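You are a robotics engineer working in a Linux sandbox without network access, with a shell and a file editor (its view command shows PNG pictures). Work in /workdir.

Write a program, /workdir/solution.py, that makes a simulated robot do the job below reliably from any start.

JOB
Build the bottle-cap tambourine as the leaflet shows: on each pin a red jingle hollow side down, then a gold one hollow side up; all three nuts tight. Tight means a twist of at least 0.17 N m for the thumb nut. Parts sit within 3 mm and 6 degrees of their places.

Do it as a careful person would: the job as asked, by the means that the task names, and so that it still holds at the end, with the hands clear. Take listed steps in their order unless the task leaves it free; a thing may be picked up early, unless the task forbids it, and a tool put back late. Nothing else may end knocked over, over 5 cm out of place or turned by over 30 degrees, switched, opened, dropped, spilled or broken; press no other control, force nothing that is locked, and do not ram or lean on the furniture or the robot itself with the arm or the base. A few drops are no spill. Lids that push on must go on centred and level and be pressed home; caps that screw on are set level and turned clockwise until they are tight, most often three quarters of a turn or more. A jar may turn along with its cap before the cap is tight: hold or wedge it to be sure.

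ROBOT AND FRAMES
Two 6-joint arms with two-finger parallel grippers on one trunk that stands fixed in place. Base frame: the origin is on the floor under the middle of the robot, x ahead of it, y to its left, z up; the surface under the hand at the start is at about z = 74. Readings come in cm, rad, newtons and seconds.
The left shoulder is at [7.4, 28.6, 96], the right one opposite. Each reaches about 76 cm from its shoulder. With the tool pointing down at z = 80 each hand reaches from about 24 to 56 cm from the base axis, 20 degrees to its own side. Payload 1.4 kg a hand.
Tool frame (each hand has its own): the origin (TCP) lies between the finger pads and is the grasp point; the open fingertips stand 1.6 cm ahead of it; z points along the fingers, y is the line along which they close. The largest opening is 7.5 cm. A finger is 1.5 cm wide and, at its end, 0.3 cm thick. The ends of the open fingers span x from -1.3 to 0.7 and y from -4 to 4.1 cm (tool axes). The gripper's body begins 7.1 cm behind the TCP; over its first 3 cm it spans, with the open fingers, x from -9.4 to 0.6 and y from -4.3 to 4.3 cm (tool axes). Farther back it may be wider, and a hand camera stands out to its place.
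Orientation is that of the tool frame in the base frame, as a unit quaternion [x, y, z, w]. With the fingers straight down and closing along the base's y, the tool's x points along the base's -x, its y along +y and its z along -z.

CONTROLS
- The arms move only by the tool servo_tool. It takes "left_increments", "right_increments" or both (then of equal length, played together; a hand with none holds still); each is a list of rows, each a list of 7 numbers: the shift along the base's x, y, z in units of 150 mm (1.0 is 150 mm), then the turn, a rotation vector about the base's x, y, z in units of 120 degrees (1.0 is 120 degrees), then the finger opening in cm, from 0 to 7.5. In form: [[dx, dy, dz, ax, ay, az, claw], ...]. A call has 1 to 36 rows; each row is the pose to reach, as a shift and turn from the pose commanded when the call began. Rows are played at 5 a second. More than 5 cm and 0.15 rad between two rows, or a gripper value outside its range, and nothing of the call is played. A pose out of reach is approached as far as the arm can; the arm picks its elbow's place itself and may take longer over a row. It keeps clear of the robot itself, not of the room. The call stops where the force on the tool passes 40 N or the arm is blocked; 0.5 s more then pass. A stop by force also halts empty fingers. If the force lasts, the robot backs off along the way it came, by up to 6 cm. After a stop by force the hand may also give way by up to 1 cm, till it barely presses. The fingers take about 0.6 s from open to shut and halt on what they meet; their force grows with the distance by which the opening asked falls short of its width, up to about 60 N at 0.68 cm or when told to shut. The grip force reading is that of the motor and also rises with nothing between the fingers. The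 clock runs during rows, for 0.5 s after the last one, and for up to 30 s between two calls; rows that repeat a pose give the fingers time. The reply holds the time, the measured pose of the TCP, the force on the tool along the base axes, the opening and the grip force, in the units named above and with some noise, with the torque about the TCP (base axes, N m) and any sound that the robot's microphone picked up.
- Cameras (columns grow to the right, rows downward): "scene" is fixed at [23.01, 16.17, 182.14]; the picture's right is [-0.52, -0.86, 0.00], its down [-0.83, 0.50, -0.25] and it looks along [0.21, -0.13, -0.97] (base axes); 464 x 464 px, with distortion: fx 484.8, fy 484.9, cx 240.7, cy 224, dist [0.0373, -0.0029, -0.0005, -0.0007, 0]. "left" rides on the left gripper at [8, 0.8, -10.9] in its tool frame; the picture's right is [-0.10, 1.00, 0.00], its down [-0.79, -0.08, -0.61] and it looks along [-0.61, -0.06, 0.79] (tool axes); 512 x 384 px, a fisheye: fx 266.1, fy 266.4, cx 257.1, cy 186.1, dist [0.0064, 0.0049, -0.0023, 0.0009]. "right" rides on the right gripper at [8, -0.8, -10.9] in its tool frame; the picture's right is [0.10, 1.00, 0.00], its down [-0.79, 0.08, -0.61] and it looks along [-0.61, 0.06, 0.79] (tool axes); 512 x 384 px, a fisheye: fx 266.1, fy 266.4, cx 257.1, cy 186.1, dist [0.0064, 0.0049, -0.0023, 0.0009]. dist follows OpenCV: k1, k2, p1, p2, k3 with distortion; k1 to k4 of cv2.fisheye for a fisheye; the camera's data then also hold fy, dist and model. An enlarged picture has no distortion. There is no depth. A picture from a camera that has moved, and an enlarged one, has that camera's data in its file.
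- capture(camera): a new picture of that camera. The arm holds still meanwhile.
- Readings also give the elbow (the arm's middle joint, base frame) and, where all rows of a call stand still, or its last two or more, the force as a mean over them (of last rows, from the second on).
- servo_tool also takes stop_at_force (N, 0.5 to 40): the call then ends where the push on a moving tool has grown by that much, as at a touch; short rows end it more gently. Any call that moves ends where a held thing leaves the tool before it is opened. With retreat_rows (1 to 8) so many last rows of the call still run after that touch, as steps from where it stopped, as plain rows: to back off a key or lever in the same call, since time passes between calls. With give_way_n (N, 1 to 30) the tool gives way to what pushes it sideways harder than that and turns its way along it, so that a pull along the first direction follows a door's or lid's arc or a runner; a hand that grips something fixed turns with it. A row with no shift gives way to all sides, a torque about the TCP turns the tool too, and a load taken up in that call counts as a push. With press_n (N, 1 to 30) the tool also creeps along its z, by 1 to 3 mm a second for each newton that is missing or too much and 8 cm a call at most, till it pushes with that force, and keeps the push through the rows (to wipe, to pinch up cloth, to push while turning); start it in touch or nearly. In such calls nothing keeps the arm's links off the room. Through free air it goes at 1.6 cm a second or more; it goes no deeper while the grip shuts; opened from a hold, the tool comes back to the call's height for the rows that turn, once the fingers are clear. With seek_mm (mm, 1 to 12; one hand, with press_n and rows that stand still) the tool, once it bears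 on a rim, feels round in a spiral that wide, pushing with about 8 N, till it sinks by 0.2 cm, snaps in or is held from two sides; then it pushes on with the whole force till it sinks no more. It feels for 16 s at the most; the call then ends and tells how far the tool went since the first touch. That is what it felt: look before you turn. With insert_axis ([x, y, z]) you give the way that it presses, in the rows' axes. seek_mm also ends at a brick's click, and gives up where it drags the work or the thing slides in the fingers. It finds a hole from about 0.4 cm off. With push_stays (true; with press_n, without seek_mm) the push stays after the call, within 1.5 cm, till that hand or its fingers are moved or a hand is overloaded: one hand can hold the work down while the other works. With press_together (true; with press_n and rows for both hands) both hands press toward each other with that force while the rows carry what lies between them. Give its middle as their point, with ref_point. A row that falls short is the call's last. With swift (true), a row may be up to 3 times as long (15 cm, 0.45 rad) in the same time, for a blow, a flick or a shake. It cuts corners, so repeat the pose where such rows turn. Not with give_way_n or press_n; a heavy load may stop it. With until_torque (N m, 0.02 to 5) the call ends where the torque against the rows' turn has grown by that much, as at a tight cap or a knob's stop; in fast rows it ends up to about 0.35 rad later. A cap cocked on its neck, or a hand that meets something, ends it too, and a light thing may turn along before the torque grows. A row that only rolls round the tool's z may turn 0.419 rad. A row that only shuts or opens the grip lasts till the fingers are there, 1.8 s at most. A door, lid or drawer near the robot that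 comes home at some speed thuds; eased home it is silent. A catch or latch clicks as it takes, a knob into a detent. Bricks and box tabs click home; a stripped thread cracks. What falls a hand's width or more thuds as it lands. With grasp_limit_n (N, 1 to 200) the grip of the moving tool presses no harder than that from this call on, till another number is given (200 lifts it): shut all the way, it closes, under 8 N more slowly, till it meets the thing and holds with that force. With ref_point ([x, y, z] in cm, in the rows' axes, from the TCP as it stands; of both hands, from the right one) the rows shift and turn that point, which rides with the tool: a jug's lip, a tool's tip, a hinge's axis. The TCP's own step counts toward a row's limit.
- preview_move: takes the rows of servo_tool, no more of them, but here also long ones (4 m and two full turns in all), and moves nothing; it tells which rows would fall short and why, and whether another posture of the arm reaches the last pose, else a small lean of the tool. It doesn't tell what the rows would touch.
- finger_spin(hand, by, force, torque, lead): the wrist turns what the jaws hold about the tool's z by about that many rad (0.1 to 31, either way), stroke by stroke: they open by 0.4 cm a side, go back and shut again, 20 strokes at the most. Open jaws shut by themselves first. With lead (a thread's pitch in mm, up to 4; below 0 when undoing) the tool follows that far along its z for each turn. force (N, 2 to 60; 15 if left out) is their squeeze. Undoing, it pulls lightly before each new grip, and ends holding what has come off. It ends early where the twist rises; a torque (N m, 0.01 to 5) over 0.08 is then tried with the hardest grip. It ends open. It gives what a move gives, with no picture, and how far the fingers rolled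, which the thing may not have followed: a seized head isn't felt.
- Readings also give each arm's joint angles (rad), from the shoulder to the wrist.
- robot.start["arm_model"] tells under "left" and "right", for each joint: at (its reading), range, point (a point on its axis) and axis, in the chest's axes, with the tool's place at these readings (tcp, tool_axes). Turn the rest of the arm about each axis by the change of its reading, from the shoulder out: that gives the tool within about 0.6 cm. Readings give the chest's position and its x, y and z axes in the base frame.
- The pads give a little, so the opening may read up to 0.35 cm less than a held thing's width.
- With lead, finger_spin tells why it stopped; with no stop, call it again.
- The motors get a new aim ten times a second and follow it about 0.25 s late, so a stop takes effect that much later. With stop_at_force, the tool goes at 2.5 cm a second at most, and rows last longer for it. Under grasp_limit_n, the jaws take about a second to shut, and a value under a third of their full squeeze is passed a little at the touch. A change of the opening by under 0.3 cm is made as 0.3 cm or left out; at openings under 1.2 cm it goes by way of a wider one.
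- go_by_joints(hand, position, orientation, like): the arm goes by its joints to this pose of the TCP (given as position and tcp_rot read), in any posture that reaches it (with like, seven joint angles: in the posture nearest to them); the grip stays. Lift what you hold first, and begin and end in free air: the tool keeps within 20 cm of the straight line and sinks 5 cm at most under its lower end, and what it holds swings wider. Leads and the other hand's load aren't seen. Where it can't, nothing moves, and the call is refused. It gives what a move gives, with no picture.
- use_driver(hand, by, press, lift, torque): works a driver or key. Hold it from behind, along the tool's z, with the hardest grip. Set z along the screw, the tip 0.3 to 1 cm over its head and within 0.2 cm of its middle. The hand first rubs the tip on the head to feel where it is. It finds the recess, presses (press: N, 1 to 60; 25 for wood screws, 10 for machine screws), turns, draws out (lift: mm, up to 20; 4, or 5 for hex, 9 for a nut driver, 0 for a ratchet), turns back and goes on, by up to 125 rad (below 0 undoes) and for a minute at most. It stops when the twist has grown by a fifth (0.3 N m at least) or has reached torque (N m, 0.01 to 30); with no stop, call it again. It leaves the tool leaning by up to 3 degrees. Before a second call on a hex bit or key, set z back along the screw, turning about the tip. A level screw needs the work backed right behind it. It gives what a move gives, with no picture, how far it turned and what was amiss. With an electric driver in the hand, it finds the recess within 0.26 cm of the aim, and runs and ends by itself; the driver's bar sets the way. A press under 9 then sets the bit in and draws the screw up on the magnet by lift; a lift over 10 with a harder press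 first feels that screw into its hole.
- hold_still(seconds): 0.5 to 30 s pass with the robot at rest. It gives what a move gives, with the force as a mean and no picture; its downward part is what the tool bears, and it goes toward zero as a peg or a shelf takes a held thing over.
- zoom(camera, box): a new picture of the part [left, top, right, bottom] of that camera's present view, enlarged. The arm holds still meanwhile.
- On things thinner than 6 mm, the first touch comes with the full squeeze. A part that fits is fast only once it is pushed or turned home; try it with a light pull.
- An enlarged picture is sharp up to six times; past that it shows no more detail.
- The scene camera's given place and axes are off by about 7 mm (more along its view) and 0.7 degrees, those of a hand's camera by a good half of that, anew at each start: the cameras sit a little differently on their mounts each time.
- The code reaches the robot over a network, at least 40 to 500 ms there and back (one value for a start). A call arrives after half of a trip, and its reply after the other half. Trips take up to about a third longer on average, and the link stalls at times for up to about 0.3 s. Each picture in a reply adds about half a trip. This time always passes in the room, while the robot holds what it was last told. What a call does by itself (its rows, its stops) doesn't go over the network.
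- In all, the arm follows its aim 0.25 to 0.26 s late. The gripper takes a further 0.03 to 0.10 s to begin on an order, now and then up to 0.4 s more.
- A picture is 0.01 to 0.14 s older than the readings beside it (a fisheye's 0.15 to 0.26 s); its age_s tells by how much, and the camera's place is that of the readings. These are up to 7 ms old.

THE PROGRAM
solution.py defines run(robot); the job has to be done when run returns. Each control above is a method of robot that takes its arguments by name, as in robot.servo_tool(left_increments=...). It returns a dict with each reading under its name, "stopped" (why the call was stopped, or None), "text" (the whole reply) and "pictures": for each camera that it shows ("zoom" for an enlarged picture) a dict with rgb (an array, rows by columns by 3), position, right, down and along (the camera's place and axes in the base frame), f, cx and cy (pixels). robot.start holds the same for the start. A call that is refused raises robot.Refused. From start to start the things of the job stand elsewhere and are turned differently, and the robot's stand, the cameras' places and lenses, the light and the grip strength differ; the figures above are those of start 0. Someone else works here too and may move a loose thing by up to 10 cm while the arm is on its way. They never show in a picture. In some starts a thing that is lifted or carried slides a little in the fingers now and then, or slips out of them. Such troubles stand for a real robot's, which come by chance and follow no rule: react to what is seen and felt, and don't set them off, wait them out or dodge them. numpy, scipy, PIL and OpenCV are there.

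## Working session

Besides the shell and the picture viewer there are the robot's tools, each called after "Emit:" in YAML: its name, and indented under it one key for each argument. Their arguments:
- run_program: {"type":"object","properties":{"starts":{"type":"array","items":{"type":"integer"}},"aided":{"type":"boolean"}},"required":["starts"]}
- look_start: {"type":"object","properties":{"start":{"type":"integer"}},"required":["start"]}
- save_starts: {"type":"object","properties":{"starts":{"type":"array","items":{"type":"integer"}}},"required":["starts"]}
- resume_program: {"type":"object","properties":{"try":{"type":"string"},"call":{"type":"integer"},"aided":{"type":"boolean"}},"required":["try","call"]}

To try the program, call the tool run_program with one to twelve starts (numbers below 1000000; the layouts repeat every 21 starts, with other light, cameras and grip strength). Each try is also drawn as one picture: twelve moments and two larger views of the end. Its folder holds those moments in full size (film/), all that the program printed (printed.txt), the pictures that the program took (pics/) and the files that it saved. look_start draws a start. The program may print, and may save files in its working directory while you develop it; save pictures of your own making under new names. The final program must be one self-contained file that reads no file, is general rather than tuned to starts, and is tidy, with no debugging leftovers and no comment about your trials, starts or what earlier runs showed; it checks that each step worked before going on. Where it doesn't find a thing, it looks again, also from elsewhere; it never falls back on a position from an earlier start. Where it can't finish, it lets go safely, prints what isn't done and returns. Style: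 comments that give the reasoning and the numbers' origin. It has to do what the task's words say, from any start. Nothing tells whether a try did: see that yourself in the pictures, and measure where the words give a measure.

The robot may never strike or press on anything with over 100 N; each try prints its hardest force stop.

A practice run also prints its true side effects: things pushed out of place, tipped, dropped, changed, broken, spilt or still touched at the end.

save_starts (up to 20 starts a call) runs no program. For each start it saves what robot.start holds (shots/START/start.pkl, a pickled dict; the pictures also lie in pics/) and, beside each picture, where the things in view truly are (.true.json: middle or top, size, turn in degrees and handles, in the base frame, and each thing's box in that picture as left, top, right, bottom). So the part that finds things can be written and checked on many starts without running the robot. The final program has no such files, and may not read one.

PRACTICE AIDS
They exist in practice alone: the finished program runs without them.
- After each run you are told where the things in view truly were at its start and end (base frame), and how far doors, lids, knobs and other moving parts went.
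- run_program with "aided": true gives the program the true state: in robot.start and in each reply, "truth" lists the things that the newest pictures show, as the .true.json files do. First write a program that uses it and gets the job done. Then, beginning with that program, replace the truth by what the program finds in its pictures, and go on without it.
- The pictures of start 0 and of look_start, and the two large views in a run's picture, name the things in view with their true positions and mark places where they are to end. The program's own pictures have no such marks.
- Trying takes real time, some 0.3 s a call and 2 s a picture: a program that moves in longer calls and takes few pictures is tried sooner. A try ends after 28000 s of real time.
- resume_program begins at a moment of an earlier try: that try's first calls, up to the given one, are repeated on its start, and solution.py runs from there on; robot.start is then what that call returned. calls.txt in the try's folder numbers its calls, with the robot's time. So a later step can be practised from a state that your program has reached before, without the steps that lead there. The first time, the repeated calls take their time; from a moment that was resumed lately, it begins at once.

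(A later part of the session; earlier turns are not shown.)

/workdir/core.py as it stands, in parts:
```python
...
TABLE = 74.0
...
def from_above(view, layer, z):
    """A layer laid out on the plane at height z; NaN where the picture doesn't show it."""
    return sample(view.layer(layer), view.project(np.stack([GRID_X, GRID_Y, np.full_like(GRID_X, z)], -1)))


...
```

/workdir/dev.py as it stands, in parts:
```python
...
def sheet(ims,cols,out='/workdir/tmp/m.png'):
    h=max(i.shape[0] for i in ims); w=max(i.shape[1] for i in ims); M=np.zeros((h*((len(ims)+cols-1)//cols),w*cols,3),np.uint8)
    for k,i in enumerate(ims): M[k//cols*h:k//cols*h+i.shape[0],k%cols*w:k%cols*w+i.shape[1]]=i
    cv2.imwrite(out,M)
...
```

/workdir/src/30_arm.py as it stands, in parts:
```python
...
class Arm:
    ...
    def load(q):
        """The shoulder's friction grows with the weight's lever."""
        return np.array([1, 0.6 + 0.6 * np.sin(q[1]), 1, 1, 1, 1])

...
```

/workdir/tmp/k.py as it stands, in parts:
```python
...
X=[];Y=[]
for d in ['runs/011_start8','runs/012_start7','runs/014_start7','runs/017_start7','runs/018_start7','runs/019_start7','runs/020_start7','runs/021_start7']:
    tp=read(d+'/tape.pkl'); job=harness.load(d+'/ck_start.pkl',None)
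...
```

Emit:
run_program:
  starts: [1,2,3,4,6,10,14,15,16,18]

```text
start 1: the program ran to its end; ended at 71 s after 34 calls; force stops 0; side effects: none; picture: runs/024_start1/film.png
truly, at the start (base frame, cm): pinned hoop middle [49.0, -9.2, 76.6], turned 162.0 degrees; teal hoop middle [48.3, 18.7, 75.9], turned -93.0 degrees; red jingle middle [44.1, -32.4, 76.5], turned -69.0 degrees; gold jingle middle [49.3, -30.4, 77.0], turned -69.0 degrees; red jingle middle [46.0, -37.2, 76.5], turned -46.0 degrees; gold jingle middle [51.2, -35.2, 77.0], turned -46.0 degrees; red jingle middle [47.8, -42.1, 76.5], turned -23.0 degrees; gold jingle middle [53.1, -40.1, 77.0], turned -23.0 degrees; red jingle middle [49.7, -47.0, 76.5], turned 0.0 degrees; gold jingle middle [54.9, -44.9, 77.0], turned 0.0 degrees; red jingle middle [51.6, -51.8, 76.5], turned 23.0 degrees; gold jingle middle [56.8, -49.8, 77.0], turned 23.0 degrees; spacer bead middle [31.2, 0.9, 75.1], turned 96.0 degrees; spacer bead middle [26.9, 12.0, 75.1], turned 9.0 degrees; spacer bead middle [29.1, 20.1, 75.1], turned -130.0 degrees; thumb nut middle [25.4, -14.3, 74.4], turned 102.0 degrees
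truly, at the end (base frame, cm): pinned hoop middle [49.0, -9.2, 76.6], turned 162.0 degrees; teal hoop middle [48.3, 18.7, 75.9], turned -93.0 degrees; red jingle middle [44.1, -32.4, 76.5], turned -69.0 degrees; gold jingle middle [49.3, -30.4, 77.0], turned -69.0 degrees; red jingle middle [46.0, -37.2, 76.5], turned -46.0 degrees; gold jingle middle [51.2, -35.2, 77.0], turned -46.0 degrees; red jingle middle [47.8, -42.1, 76.5], turned -23.0 degrees; gold jingle middle [53.1, -40.1, 77.0], turned -23.0 degrees; red jingle middle [49.7, -47.0, 76.5], turned 0.0 degrees; gold jingle middle [54.9, -44.9, 77.0], turned 0.0 degrees; red jingle middle [51.6, -51.8, 76.5], turned 23.0 degrees; gold jingle middle [56.8, -49.8, 77.0], turned 23.0 degrees; spacer bead middle [31.2, 0.9, 75.1], turned 96.0 degrees; spacer bead middle [26.9, 12.0, 75.1], turned 9.0 degrees; spacer bead middle [29.1, 20.1, 75.1], turned -130.0 degrees; thumb nut middle [25.4, -14.3, 74.4], turned 102.0 degrees

start 2: the program ran to its end; ended at 72 s after 34 calls; force stops 0; side effects: none; picture: runs/024_start2/film.png
truly, at the start (base frame, cm): pinned hoop middle [47.2, 4.2, 76.6], turned -81.0 degrees; teal hoop middle [49.8, 28.9, 75.9], turned -91.0 degrees; red jingle middle [48.5, -14.8, 76.5], turned -88.0 degrees; gold jingle middle [54.1, -14.6, 77.0], turned -88.0 degrees; red jingle middle [48.7, -20.0, 76.5], turned -65.0 degrees; gold jingle middle [54.3, -19.8, 77.0], turned -65.0 degrees; red jingle middle [48.9, -25.2, 76.5], turned -42.0 degrees; gold jingle middle [54.5, -25.0, 77.0], turned -42.0 degrees; red jingle middle [49.1, -30.4, 76.5], turned -19.0 degrees; gold jingle middle [54.7, -30.2, 77.0], turned -19.0 degrees; red jingle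 middle [49.3, -35.6, 76.5], turned 4.0 degrees; gold jingle middle [54.9, -35.4, 77.0], turned 4.0 degrees; spacer bead middle [34.3, 26.6, 75.1], turned 158.0 degrees; spacer bead middle [47.6, 43.1, 75.1], turned 81.0 degrees; spacer bead middle [31.4, -3.7, 75.1], turned -160.0 degrees; thumb nut middle [68.5, -33.6, 74.4], turned -40.0 degrees
truly, at the end (base frame, cm): pinned hoop middle [47.2, 4.2, 76.6], turned -81.0 degrees; teal hoop middle [49.8, 28.9, 75.9], turned -91.0 degrees; red jingle middle [48.5, -14.8, 76.5], turned -88.0 degrees; gold jingle middle [54.1, -14.6, 77.0], turned -88.0 degrees; red jingle middle [48.7, -20.0, 76.5], turned -65.0 degrees; gold jingle middle [54.3, -19.8, 77.0], turned -65.0 degrees; red jingle middle [48.9, -25.2, 76.5], turned -42.0 degrees; gold jingle middle [54.5, -25.0, 77.0], turned -42.0 degrees; red jingle middle [49.1, -30.4, 76.5], turned -19.0 degrees; gold jingle middle [54.7, -30.2, 77.0], turned -19.0 degrees; red jingle middle [49.3, -35.6, 76.5], turned 4.0 degrees; gold jingle middle [54.9, -35.4, 77.0], turned 4.0 degrees; spacer bead middle [34.3, 26.6, 75.1], turned 158.0 degrees; spacer bead middle [47.6, 43.1, 75.1], turned 81.0 degrees; spacer bead middle [31.4, -3.7, 75.1], turned -160.0 degrees; thumb nut middle [68.5, -33.6, 74.4], turned -40.0 degrees

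start 3: the program ran to its end; ended at 63 s after 34 calls; force stops 0; side effects: none; picture: runs/024_start3/film.png
truly, at the start (base frame, cm): pinned hoop middle [55.8, 6.4, 76.6], turned 96.0 degrees; teal hoop middle [46.5, 32.8, 75.9], turned -88.0 degrees; red jingle middle [41.0, -10.3, 76.5], turned -88.0 degrees; gold jingle middle [46.6, -10.2, 77.0], turned -88.0 degrees; red jingle middle [41.2, -15.5, 76.5], turned -65.0 degrees; gold jingle middle [46.8, -15.4, 77.0], turned -65.0 degrees; red jingle middle [41.3, -20.7, 76.5], turned -42.0 degrees; gold jingle middle [46.9, -20.6, 77.0], turned -42.0 degrees; red jingle middle [41.5, -25.9, 76.5], turned -19.0 degrees; gold jingle middle [47.0, -25.8, 77.0], turned -19.0 degrees; red jingle middle [41.6, -31.1, 76.5], turned 4.0 degrees; gold jingle middle [47.2, -31.0, 77.0], turned 4.0 degrees; spacer bead middle [41.8, 14.2, 75.1], turned -58.0 degrees; spacer bead middle [36.4, 10.9, 75.1], turned 178.0 degrees; spacer bead middle [30.6, 45.2, 75.1], turned 145.0 degrees; thumb nut middle [28.5, -18.2, 74.4], turned -94.0 degrees
truly, at the end (base frame, cm): pinned hoop middle [55.8, 6.4, 76.6], turned 96.0 degrees; teal hoop middle [46.5, 32.8, 75.9], turned -88.0 degrees; red jingle middle [41.0, -10.3, 76.5], turned -88.0 degrees; gold jingle middle [46.6, -10.2, 77.0], turned -88.0 degrees; red jingle middle [41.2, -15.5, 76.5], turned -65.0 degrees; gold jingle middle [46.8, -15.4, 77.0], turned -65.0 degrees; red jingle middle [41.3, -20.7, 76.5], turned -42.0 degrees; gold jingle middle [46.9, -20.6, 77.0], turned -42.0 degrees; red jingle middle [41.5, -25.9, 76.5], turned -19.0 degrees; gold jingle middle [47.0, -25.8, 77.0], turned -19.0 degrees; red jingle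 middle [41.6, -31.1, 76.5], turned 4.0 degrees; gold jingle middle [47.2, -31.0, 77.0], turned 4.0 degrees; spacer bead middle [41.8, 14.2, 75.1], turned -58.0 degrees; spacer bead middle [36.4, 10.9, 75.1], turned 178.0 degrees; spacer bead middle [30.6, 45.2, 75.1], turned 145.0 degrees; thumb nut middle [28.5, -18.2, 74.4], turned -94.0 degrees

start 4: the program ran to its end; ended at 65 s after 34 calls; force stops 0; side effects: none; picture: runs/024_start4/film.png
truly, at the start (base frame, cm): pinned hoop middle [48.1, 12.4, 76.6], turned 8.0 degrees; teal hoop middle [50.9, 38.2, 75.9], turned -105.0 degrees; red jingle middle [46.5, -12.5, 76.5], turned -83.0 degrees; gold jingle middle [52.1, -11.9, 77.0], turned -83.0 degrees; red jingle middle [47.1, -17.7, 76.5], turned -60.0 degrees; gold jingle middle [52.7, -17.0, 77.0], turned -60.0 degrees; red jingle middle [47.7, -22.8, 76.5], turned -37.0 degrees; gold jingle middle [53.3, -22.2, 77.0], turned -37.0 degrees; red jingle middle [48.3, -28.0, 76.5], turned -14.0 degrees; gold jingle middle [53.9, -27.3, 77.0], turned -14.0 degrees; red jingle middle [49.0, -33.2, 76.5], turned 9.0 degrees; gold jingle middle [54.5, -32.5, 77.0], turned 9.0 degrees; spacer bead middle [27.7, 33.4, 75.1], turned -11.0 degrees; spacer bead middle [32.8, 22.7, 75.1], turned 77.0 degrees; spacer bead middle [32.9, 0.6, 75.1], turned 95.0 degrees; thumb nut middle [47.6, -44.4, 74.4], turned 165.0 degrees
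truly, at the end (base frame, cm): pinned hoop middle [48.1, 12.4, 76.6], turned 8.0 degrees; teal hoop middle [50.9, 38.2, 75.9], turned -105.0 degrees; red jingle middle [46.5, -12.5, 76.5], turned -83.0 degrees; gold jingle middle [52.1, -11.9, 77.0], turned -83.0 degrees; red jingle middle [47.1, -17.7, 76.5], turned -60.0 degrees; gold jingle middle [52.7, -17.0, 77.0], turned -60.0 degrees; red jingle middle [47.7, -22.8, 76.5], turned -37.0 degrees; gold jingle middle [53.3, -22.2, 77.0], turned -37.0 degrees; red jingle middle [48.3, -28.0, 76.5], turned -14.0 degrees; gold jingle middle [53.9, -27.3, 77.0], turned -14.0 degrees; red jingle middle [49.0, -33.2, 76.5], turned 9.0 degrees; gold jingle middle [54.5, -32.5, 77.0], turned 9.0 degrees; spacer bead middle [27.7, 33.4, 75.1], turned -11.0 degrees; spacer bead middle [32.8, 22.7, 75.1], turned 77.0 degrees; spacer bead middle [32.9, 0.6, 75.1], turned 95.0 degrees; thumb nut middle [47.6, -44.4, 74.4], turned 165.0 degrees

start 6: the program ran to its end; ended at 69 s after 34 calls; force stops 0; side effects: none; picture: runs/024_start6/film.png
truly, at the start (base frame, cm): pinned hoop middle [53.2, 0.0, 76.6], turned 90.0 degrees; teal hoop middle [45.4, 25.5, 75.9], turned -61.0 degrees; red jingle middle [39.3, -21.0, 76.5], turned -89.0 degrees; gold jingle middle [44.9, -21.0, 77.0], turned -89.0 degrees; red jingle middle [39.4, -26.2, 76.5], turned -66.0 degrees; gold jingle middle [45.0, -26.2, 77.0], turned -66.0 degrees; red jingle middle [39.4, -31.4, 76.5], turned -43.0 degrees; gold jingle middle [45.0, -31.4, 77.0], turned -43.0 degrees; red jingle middle [39.5, -36.6, 76.5], turned -20.0 degrees; gold jingle middle [45.1, -36.6, 77.0], turned -20.0 degrees; red jingle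 middle [39.6, -41.8, 76.5], turned 3.0 degrees; gold jingle middle [45.2, -41.8, 77.0], turned 3.0 degrees; spacer bead middle [37.5, -0.7, 75.1], turned 148.0 degrees; spacer bead middle [28.4, 12.0, 75.1], turned -65.0 degrees; spacer bead middle [27.7, 44.9, 75.1], turned 78.0 degrees; thumb nut middle [31.8, -15.2, 74.4], turned -144.0 degrees
truly, at the end (base frame, cm): pinned hoop middle [53.2, 0.0, 76.6], turned 90.0 degrees; teal hoop middle [45.4, 25.5, 75.9], turned -61.0 degrees; red jingle middle [39.3, -21.0, 76.5], turned -89.0 degrees; gold jingle middle [44.9, -21.0, 77.0], turned -89.0 degrees; red jingle middle [39.4, -26.2, 76.5], turned -66.0 degrees; gold jingle middle [45.0, -26.2, 77.0], turned -66.0 degrees; red jingle middle [39.4, -31.4, 76.5], turned -43.0 degrees; gold jingle middle [45.0, -31.4, 77.0], turned -43.0 degrees; red jingle middle [39.5, -36.6, 76.5], turned -20.0 degrees; gold jingle middle [45.1, -36.6, 77.0], turned -20.0 degrees; red jingle middle [39.6, -41.8, 76.5], turned 3.0 degrees; gold jingle middle [45.2, -41.8, 77.0], turned 3.0 degrees; spacer bead middle [37.5, -0.7, 75.1], turned 148.0 degrees; spacer bead middle [28.4, 12.0, 75.1], turned -65.0 degrees; spacer bead middle [27.7, 44.9, 75.1], turned 78.0 degrees; thumb nut middle [31.8, -15.2, 74.4], turned -144.0 degrees

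start 10: the program ran to its end; ended at 69 s after 34 calls; force stops 0; side effects: none; picture: runs/024_start10/film.png
truly, at the start (base frame, cm): pinned hoop middle [48.2, 12.6, 76.6], turned -168.0 degrees; teal hoop middle [47.8, 41.0, 75.9], turned -73.0 degrees; red jingle middle [37.2, -11.8, 76.5], turned -71.0 degrees; gold jingle middle [42.5, -10.0, 77.0], turned -71.0 degrees; red jingle middle [38.8, -16.7, 76.5], turned -48.0 degrees; gold jingle middle [44.1, -14.9, 77.0], turned -48.0 degrees; red jingle middle [40.5, -21.6, 76.5], turned -25.0 degrees; gold jingle middle [45.8, -19.8, 77.0], turned -25.0 degrees; red jingle middle [42.1, -26.5, 76.5], turned -2.0 degrees; gold jingle middle [47.4, -24.8, 77.0], turned -2.0 degrees; red jingle middle [43.8, -31.5, 76.5], turned 21.0 degrees; gold jingle middle [49.1, -29.7, 77.0], turned 21.0 degrees; spacer bead middle [30.3, 34.0, 75.1], turned 30.0 degrees; spacer bead middle [29.3, 55.0, 75.1], turned 86.0 degrees; spacer bead middle [29.9, 26.8, 75.1], turned -124.0 degrees; thumb nut middle [28.0, -5.8, 74.4], turned 156.0 degrees
truly, at the end (base frame, cm): pinned hoop middle [48.2, 12.6, 76.6], turned -168.0 degrees; teal hoop middle [47.8, 41.0, 75.9], turned -73.0 degrees; red jingle middle [37.2, -11.8, 76.5], turned -71.0 degrees; gold jingle middle [42.5, -10.0, 77.0], turned -71.0 degrees; red jingle middle [38.8, -16.7, 76.5], turned -48.0 degrees; gold jingle middle [44.1, -14.9, 77.0], turned -48.0 degrees; red jingle middle [40.5, -21.6, 76.5], turned -25.0 degrees; gold jingle middle [45.8, -19.8, 77.0], turned -25.0 degrees; red jingle middle [42.1, -26.5, 76.5], turned -2.0 degrees; gold jingle middle [47.4, -24.8, 77.0], turned -2.0 degrees; red jingle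 middle [43.8, -31.5, 76.5], turned 21.0 degrees; gold jingle middle [49.1, -29.7, 77.0], turned 21.0 degrees; spacer bead middle [30.3, 34.0, 75.1], turned 30.0 degrees; spacer bead middle [29.3, 55.0, 75.1], turned 86.0 degrees; spacer bead middle [29.9, 26.8, 75.1], turned -124.0 degrees; thumb nut middle [28.0, -5.8, 74.4], turned 156.0 degrees

start 14: the program ran to its end; ended at 63 s after 32 calls; force stops 0; side effects: none; picture: runs/024_start14/film.png
truly, at the start (base frame, cm): pinned hoop middle [60.2, 6.4, 76.6], turned 36.0 degrees; teal hoop middle [63.0, 34.7, 75.9], turned -81.0 degrees; red jingle middle [47.3, -13.3, 76.5], turned -87.0 degrees; gold jingle middle [52.9, -13.0, 77.0], turned -87.0 degrees; red jingle middle [47.6, -18.5, 76.5], turned -64.0 degrees; gold jingle middle [53.2, -18.2, 77.0], turned -64.0 degrees; red jingle middle [47.8, -23.7, 76.5], turned -41.0 degrees; gold jingle middle [53.4, -23.4, 77.0], turned -41.0 degrees; red jingle middle [48.1, -28.9, 76.5], turned -18.0 degrees; gold jingle middle [53.7, -28.6, 77.0], turned -18.0 degrees; red jingle middle [48.4, -34.1, 76.5], turned 5.0 degrees; gold jingle middle [53.9, -33.8, 77.0], turned 5.0 degrees; spacer bead middle [47.4, 25.2, 75.1], turned -162.0 degrees; spacer bead middle [40.2, 45.3, 75.1], turned 80.0 degrees; spacer bead middle [40.8, 18.8, 75.1], turned 120.0 degrees; thumb nut middle [62.8, -40.3, 74.4], turned -172.0 degrees
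truly, at the end (base frame, cm): pinned hoop middle [60.2, 6.4, 76.6], turned 36.0 degrees; teal hoop middle [63.0, 34.7, 75.9], turned -81.0 degrees; red jingle middle [47.3, -13.3, 76.5], turned -87.0 degrees; gold jingle middle [52.9, -13.0, 77.0], turned -87.0 degrees; red jingle middle [47.6, -18.5, 76.5], turned -64.0 degrees; gold jingle middle [53.2, -18.2, 77.0], turned -64.0 degrees; red jingle middle [47.8, -23.7, 76.5], turned -41.0 degrees; gold jingle middle [53.4, -23.4, 77.0], turned -41.0 degrees; red jingle middle [48.1, -28.9, 76.5], turned -18.0 degrees; gold jingle middle [53.7, -28.6, 77.0], turned -18.0 degrees; red jingle middle [48.4, -34.1, 76.5], turned 5.0 degrees; gold jingle middle [53.9, -33.8, 77.0], turned 5.0 degrees; spacer bead middle [47.4, 25.2, 75.1], turned -162.0 degrees; spacer bead middle [40.2, 45.3, 75.1], turned 80.0 degrees; spacer bead middle [40.8, 18.8, 75.1], turned 120.0 degrees; thumb nut middle [62.8, -40.3, 74.4], turned -172.0 degrees

start 15: the program ran to its end; ended at 70 s after 34 calls; force stops 0; side effects: none; picture: runs/024_start15/film.png
truly, at the start (base frame, cm): pinned hoop middle [55.6, -3.4, 76.6], turned 7.0 degrees; teal hoop middle [52.3, 24.1, 75.9], turned -91.0 degrees; red jingle middle [45.7, -27.7, 76.5], turned -88.0 degrees; gold jingle middle [51.3, -27.5, 77.0], turned -88.0 degrees; red jingle middle [45.9, -32.9, 76.5], turned -65.0 degrees; gold jingle middle [51.5, -32.7, 77.0], turned -65.0 degrees; red jingle middle [46.0, -38.1, 76.5], turned -42.0 degrees; gold jingle middle [51.6, -37.9, 77.0], turned -42.0 degrees; red jingle middle [46.2, -43.3, 76.5], turned -19.0 degrees; gold jingle middle [51.8, -43.1, 77.0], turned -19.0 degrees; red jingle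 middle [46.4, -48.5, 76.5], turned 4.0 degrees; gold jingle middle [52.0, -48.3, 77.0], turned 4.0 degrees; spacer bead middle [30.1, 15.8, 75.1], turned -116.0 degrees; spacer bead middle [36.1, -3.1, 75.1], turned 140.0 degrees; spacer bead middle [30.4, 28.5, 75.1], turned 165.0 degrees; thumb nut middle [39.2, -16.2, 74.4], turned 34.0 degrees
truly, at the end (base frame, cm): pinned hoop middle [55.6, -3.4, 76.6], turned 7.0 degrees; teal hoop middle [52.3, 24.1, 75.9], turned -91.0 degrees; red jingle middle [45.7, -27.7, 76.5], turned -88.0 degrees; gold jingle middle [51.3, -27.5, 77.0], turned -88.0 degrees; red jingle middle [45.9, -32.9, 76.5], turned -65.0 degrees; gold jingle middle [51.5, -32.7, 77.0], turned -65.0 degrees; red jingle middle [46.0, -38.1, 76.5], turned -42.0 degrees; gold jingle middle [51.6, -37.9, 77.0], turned -42.0 degrees; red jingle middle [46.2, -43.3, 76.5], turned -19.0 degrees; gold jingle middle [51.8, -43.1, 77.0], turned -19.0 degrees; red jingle middle [46.4, -48.5, 76.5], turned 4.0 degrees; gold jingle middle [52.0, -48.3, 77.0], turned 4.0 degrees; spacer bead middle [30.1, 15.8, 75.1], turned -116.0 degrees; spacer bead middle [36.1, -3.1, 75.1], turned 140.0 degrees; spacer bead middle [30.4, 28.5, 75.1], turned 165.0 degrees; thumb nut middle [39.2, -16.2, 74.4], turned 34.0 degrees

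start 16: the program ran to its end; ended at 66 s after 34 calls; force stops 0; side effects: none; picture: runs/024_start16/film.png
truly, at the start (base frame, cm): pinned hoop middle [52.6, -11.0, 76.6], turned -80.0 degrees; teal hoop middle [65.0, 21.1, 75.9], turned -98.0 degrees; red jingle middle [46.2, -31.3, 76.5], turned -95.0 degrees; gold jingle middle [51.7, -31.7, 77.0], turned -95.0 degrees; red jingle middle [45.7, -36.5, 76.5], turned -72.0 degrees; gold jingle middle [51.3, -36.9, 77.0], turned -72.0 degrees; red jingle middle [45.3, -41.7, 76.5], turned -49.0 degrees; gold jingle middle [50.9, -42.1, 77.0], turned -49.0 degrees; red jingle middle [44.9, -46.8, 76.5], turned -26.0 degrees; gold jingle middle [50.5, -47.3, 77.0], turned -26.0 degrees; red jingle middle [44.5, -52.0, 76.5], turned -3.0 degrees; gold jingle middle [50.0, -52.5, 77.0], turned -3.0 degrees; spacer bead middle [49.2, 12.0, 75.1], turned 8.0 degrees; spacer bead middle [56.6, 4.6, 75.1], turned 17.0 degrees; spacer bead middle [39.0, 30.6, 75.1], turned -43.0 degrees; thumb nut middle [71.6, -53.1, 74.4], turned 56.0 degrees
truly, at the end (base frame, cm): pinned hoop middle [52.6, -11.0, 76.6], turned -80.0 degrees; teal hoop middle [65.0, 21.1, 75.9], turned -98.0 degrees; red jingle middle [46.2, -31.3, 76.5], turned -95.0 degrees; gold jingle middle [51.7, -31.7, 77.0], turned -95.0 degrees; red jingle middle [45.7, -36.5, 76.5], turned -72.0 degrees; gold jingle middle [51.3, -36.9, 77.0], turned -72.0 degrees; red jingle middle [45.3, -41.7, 76.5], turned -49.0 degrees; gold jingle middle [50.9, -42.1, 77.0], turned -49.0 degrees; red jingle middle [44.9, -46.8, 76.5], turned -26.0 degrees; gold jingle middle [50.5, -47.3, 77.0], turned -26.0 degrees; red jingle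 middle [44.5, -52.0, 76.5], turned -3.0 degrees; gold jingle middle [50.0, -52.5, 77.0], turned -3.0 degrees; spacer bead middle [49.2, 12.0, 75.1], turned 8.0 degrees; spacer bead middle [56.6, 4.6, 75.1], turned 17.0 degrees; spacer bead middle [39.0, 30.6, 75.1], turned -43.0 degrees; thumb nut middle [71.6, -53.1, 74.4], turned 56.0 degrees

start 18: the program ran to its end; ended at 79 s after 34 calls; force stops 0; side effects: none; picture: runs/024_start18/film.png
truly, at the start (base frame, cm): pinned hoop middle [55.1, 1.0, 76.6], turned 93.0 degrees; teal hoop middle [62.7, 24.5, 75.9], turned -88.0 degrees; red jingle middle [49.1, -26.3, 76.5], turned -94.0 degrees; gold jingle middle [54.7, -26.8, 77.0], turned -94.0 degrees; red jingle middle [48.7, -31.5, 76.5], turned -71.0 degrees; gold jingle middle [54.3, -32.0, 77.0], turned -71.0 degrees; red jingle middle [48.3, -36.7, 76.5], turned -48.0 degrees; gold jingle middle [53.9, -37.1, 77.0], turned -48.0 degrees; red jingle middle [47.9, -41.9, 76.5], turned -25.0 degrees; gold jingle middle [53.5, -42.3, 77.0], turned -25.0 degrees; red jingle middle [47.5, -47.1, 76.5], turned -2.0 degrees; gold jingle middle [53.1, -47.5, 77.0], turned -2.0 degrees; spacer bead middle [47.7, 27.4, 75.1], turned 119.0 degrees; spacer bead middle [58.3, 42.3, 75.1], turned 68.0 degrees; spacer bead middle [38.6, -13.7, 75.1], turned -43.0 degrees; thumb nut middle [68.4, -13.5, 74.4], turned 124.0 degrees
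truly, at the end (base frame, cm): pinned hoop middle [55.1, 1.0, 76.6], turned 93.0 degrees; teal hoop middle [62.7, 24.5, 75.9], turned -88.0 degrees; red jingle middle [49.1, -26.3, 76.5], turned -94.0 degrees; gold jingle middle [54.7, -26.8, 77.0], turned -94.0 degrees; red jingle middle [48.7, -31.5, 76.5], turned -71.0 degrees; gold jingle middle [54.3, -32.0, 77.0], turned -71.0 degrees; red jingle middle [48.3, -36.7, 76.5], turned -48.0 degrees; gold jingle middle [53.9, -37.1, 77.0], turned -48.0 degrees; red jingle middle [47.9, -41.9, 76.5], turned -25.0 degrees; gold jingle middle [53.5, -42.3, 77.0], turned -25.0 degrees; red jingle middle [47.5, -47.1, 76.5], turned -2.0 degrees; gold jingle middle [53.1, -47.5, 77.0], turned -2.0 degrees; spacer bead middle [47.7, 27.4, 75.1], turned 119.0 degrees; spacer bead middle [58.3, 42.3, 75.1], turned 68.0 degrees; spacer bead middle [38.6, -13.7, 75.1], turned -43.0 degrees; thumb nut middle [68.4, -13.5, 74.4], turned 124.0 degrees
```

```bash
cd /workdir; for d in runs/024_*; do echo $d; grep -v -e checkpoint $d/log.txt | cut -c1-150 | sed 's/^\[[0-9]*\] //' | awk '/jingle/{printf "%s %d; ", $1, gsub(/\],/,"")+1; next} {print}'; done
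```

```text
runs/024_start1
misfits [2.6 2.6 1.9 2.7 3.4 2.1 3.2 3.2 1.1 2.3 3.1 2.3 3.2 3.8 1.7 1.9 1.4 2.2]
red 5; gold 5; bead [[30.4, 1.1], [28.0, 20.7], [26.0, 12.3], [53.3, -53.8]]
nut [[25.1, -14.4], [25.0, -20.5], [31.7, -33.9]]
hoop [48.48 -8.52 74.9 ] 164.0 teal [47.1  19.42 76.4 ]
runs/024_start10
misfits [2.9 1.3 1.2 1.6 2.  2.4 3.6 2.2 0.6 0.7 1.6 1.2 1.  1.9 1.2 1. ]
red 5; gold 5; bead [[28.0, 27.5], [28.2, 34.8], [26.6, 56.2]]
nut [[56.0, -9.0], [29.6, 11.3], [27.0, -5.5]]
hoop [46.67 13.68 74.9 ] 194.0 teal [45.51 42.16 76.4 ]
runs/024_start14
misfits [2.5 2.1 2.7 2.7 4.1 3.7 3.4 3.3 1.3 1.9 1.7 3.4 3.3 3.4 1.1 1.4 2. ]
red 5; gold 5; bead [[47.4, 24.4], [40.7, 18.0], [40.6, 44.8]]
nut [[50.6, -43.4], [61.9, -41.5], [70.4, -19.6]]
hoop [59.81  5.39 74.9 ] 35.0 teal [63.17 33.66 76.4 ]
runs/024_start15
misfits [1.9 2.7 3.5 3.9 4.7 3.5 1.1 2.2 4.1 4.7 4.6 4.8 3.9 2.2 1.8 0.7 1.3]
red 5; gold 5; bead [[36.9, -4.1], [31.8, 28.4], [31.3, 15.4]]
nut [[29.1, -12.7], [39.6, -17.5], [35.7, -26.7]]
hoop [56.26 -4.75 74.9 ] 5.999999999999972 teal [53.53 22.99 76.4 ]
runs/024_start16
misfits [7.7 1.  1.8 2.3 4.  3.6 1.8 1.3 1.1 2.2 2.6 2.  2.5 2.8 1.6]
red 5; gold 5; bead [[56.3, 6.5], [48.7, 13.5], [37.9, 31.8]]
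nut [[69.8, -36.9], [39.4, -36.1], [73.2, -51.3]]
hoop [52.73 -9.54 74.9 ] -77.99999999999999 teal [64.22 22.98 76.4 ]
runs/024_start18
misfits [4.4 2.4 1.4 1.9 2.6 2.2 3.2 3.1 0.7 2.3 1.7 1.1 1.1 1.9 1.3 1.1 1.  0.7 0.8]
red 5; gold 5; bead [[58.0, 42.8], [47.4, 27.8], [38.3, -13.4]]
nut [[68.2, -13.2], [49.5, -16.4], [42.9, -18.2]]
hoop [54.75  1.33 74.9 ] 93.0 teal [62.43 24.98 76.4 ]
runs/024_start2
misfits [0.6 0.8 0.7 0.9 1.  1.5 1.1 4.9 1.2 1.6 2.2 3.6 3.7 3.2 0.5 0.8 0.9 0.8 0.8]
red 5; gold 5; bead [[50.1, 41.4], [36.0, 25.4], [31.8, -4.9]]
nut [[50.6, -50.9], [67.5, -36.5], [38.9, -41.2]]
hoop [47.89  2.37 74.9 ] -84.00000000000003 teal [51.56 26.96 76.4 ]
runs/024_start3
misfits [1.8 1.3 1.8 1.9 2.3 3.  2.1 3.6 0.8 1.1 3.5 2.8 1.9 2.1 0.7 0.6 1.2 1.  0.6]
red 5; gold 5; bead [[40.9, 14.6], [35.6, 11.3], [29.3, 46.0]]
nut [[34.4, -2.4], [48.4, -37.7], [28.1, -18.3]]
hoop [55.01  7.03 74.9 ] 97.0 teal [45.37 33.33 76.4 ]
runs/024_start4
misfits [1.3 0.9 0.9 1.5 1.8 1.2 1.9 4.1 0.9 1.7 2.3 2.7 2.8 1.3 0.9 1.7]
red 5; gold 5; bead [[32.8, -0.4], [33.4, 21.9], [28.2, 33.3]]
nut [[62.1, -9.9], [29.9, -27.7], [46.5, -46.3]]
hoop [48.27 11.26 74.9 ] 7.000000000000007 teal [51.81 37.   76.4 ]
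runs/024_start6
misfits [2.3 1.7 1.5 1.3 1.4 2.5 2.5 1.3 1.4 0.8 1.2 2.1 1.5 2.6 2.1 2.1 1.  0.8 0.7 1.1 1.5]
red 5; gold 6; bead [[37.7, -0.9], [28.6, 11.9], [27.8, 45.8]]
nut [[30.9, -9.5], [31.0, -44.2], [32.0, -15.5]]
hoop [53.3 -0.2 74.9] 90.0 teal [45.72 25.29 76.4 ]
```

```bash
cd /workdir && cat > tmp/tm.py <<'EOF'
from dev import *
ims=[]
for d in sorted(glob.glob('runs/024_*'))+['runs/012_start7','runs/011_start8']:
    job=harness.load(sorted(glob.glob(d+'/ck_3*.pkl'))[0],None); V=job.views
    S=np.array([from_above(v,'table',TABLE) for v in V])
    n=(np.nan_to_num(S)>0.5).sum(0)
    im=np.zeros(n.shape+(3,),np.uint8); im[n==1]=(0,0,255); im[n==2]=(0,200,200); im[n>2]=(200,200,200)
    im=im[::-1,::-1].copy(); cv2.putText(im,d[9:],(3,14),0,.5,(0,255,0),1); ims.append(im)
sheet(ims,4)
EOF
./py tmp/tm.py && echo ok
```

```text
Traceback (most recent call last):
  File "/workdir/tmp/tm.py", line 4, in <module>
    job=harness.load(sorted(glob.glob(d+'/ck_3*.pkl'))[0],None); V=job.views
                     ~~~~~~~~~~~~~~~~~~~~~~~~~~~~~~~~~^^^
IndexError: list index out of range
```

```bash
cd /workdir && ls runs/011_start8/*.pkl; sed -i "s/,'runs\/011_start8'//" tmp/tm.py; ./py tmp/tm.py && echo ok
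```

```text
runs/011_start8/ck_start.pkl
runs/011_start8/tape.pkl
ok
```

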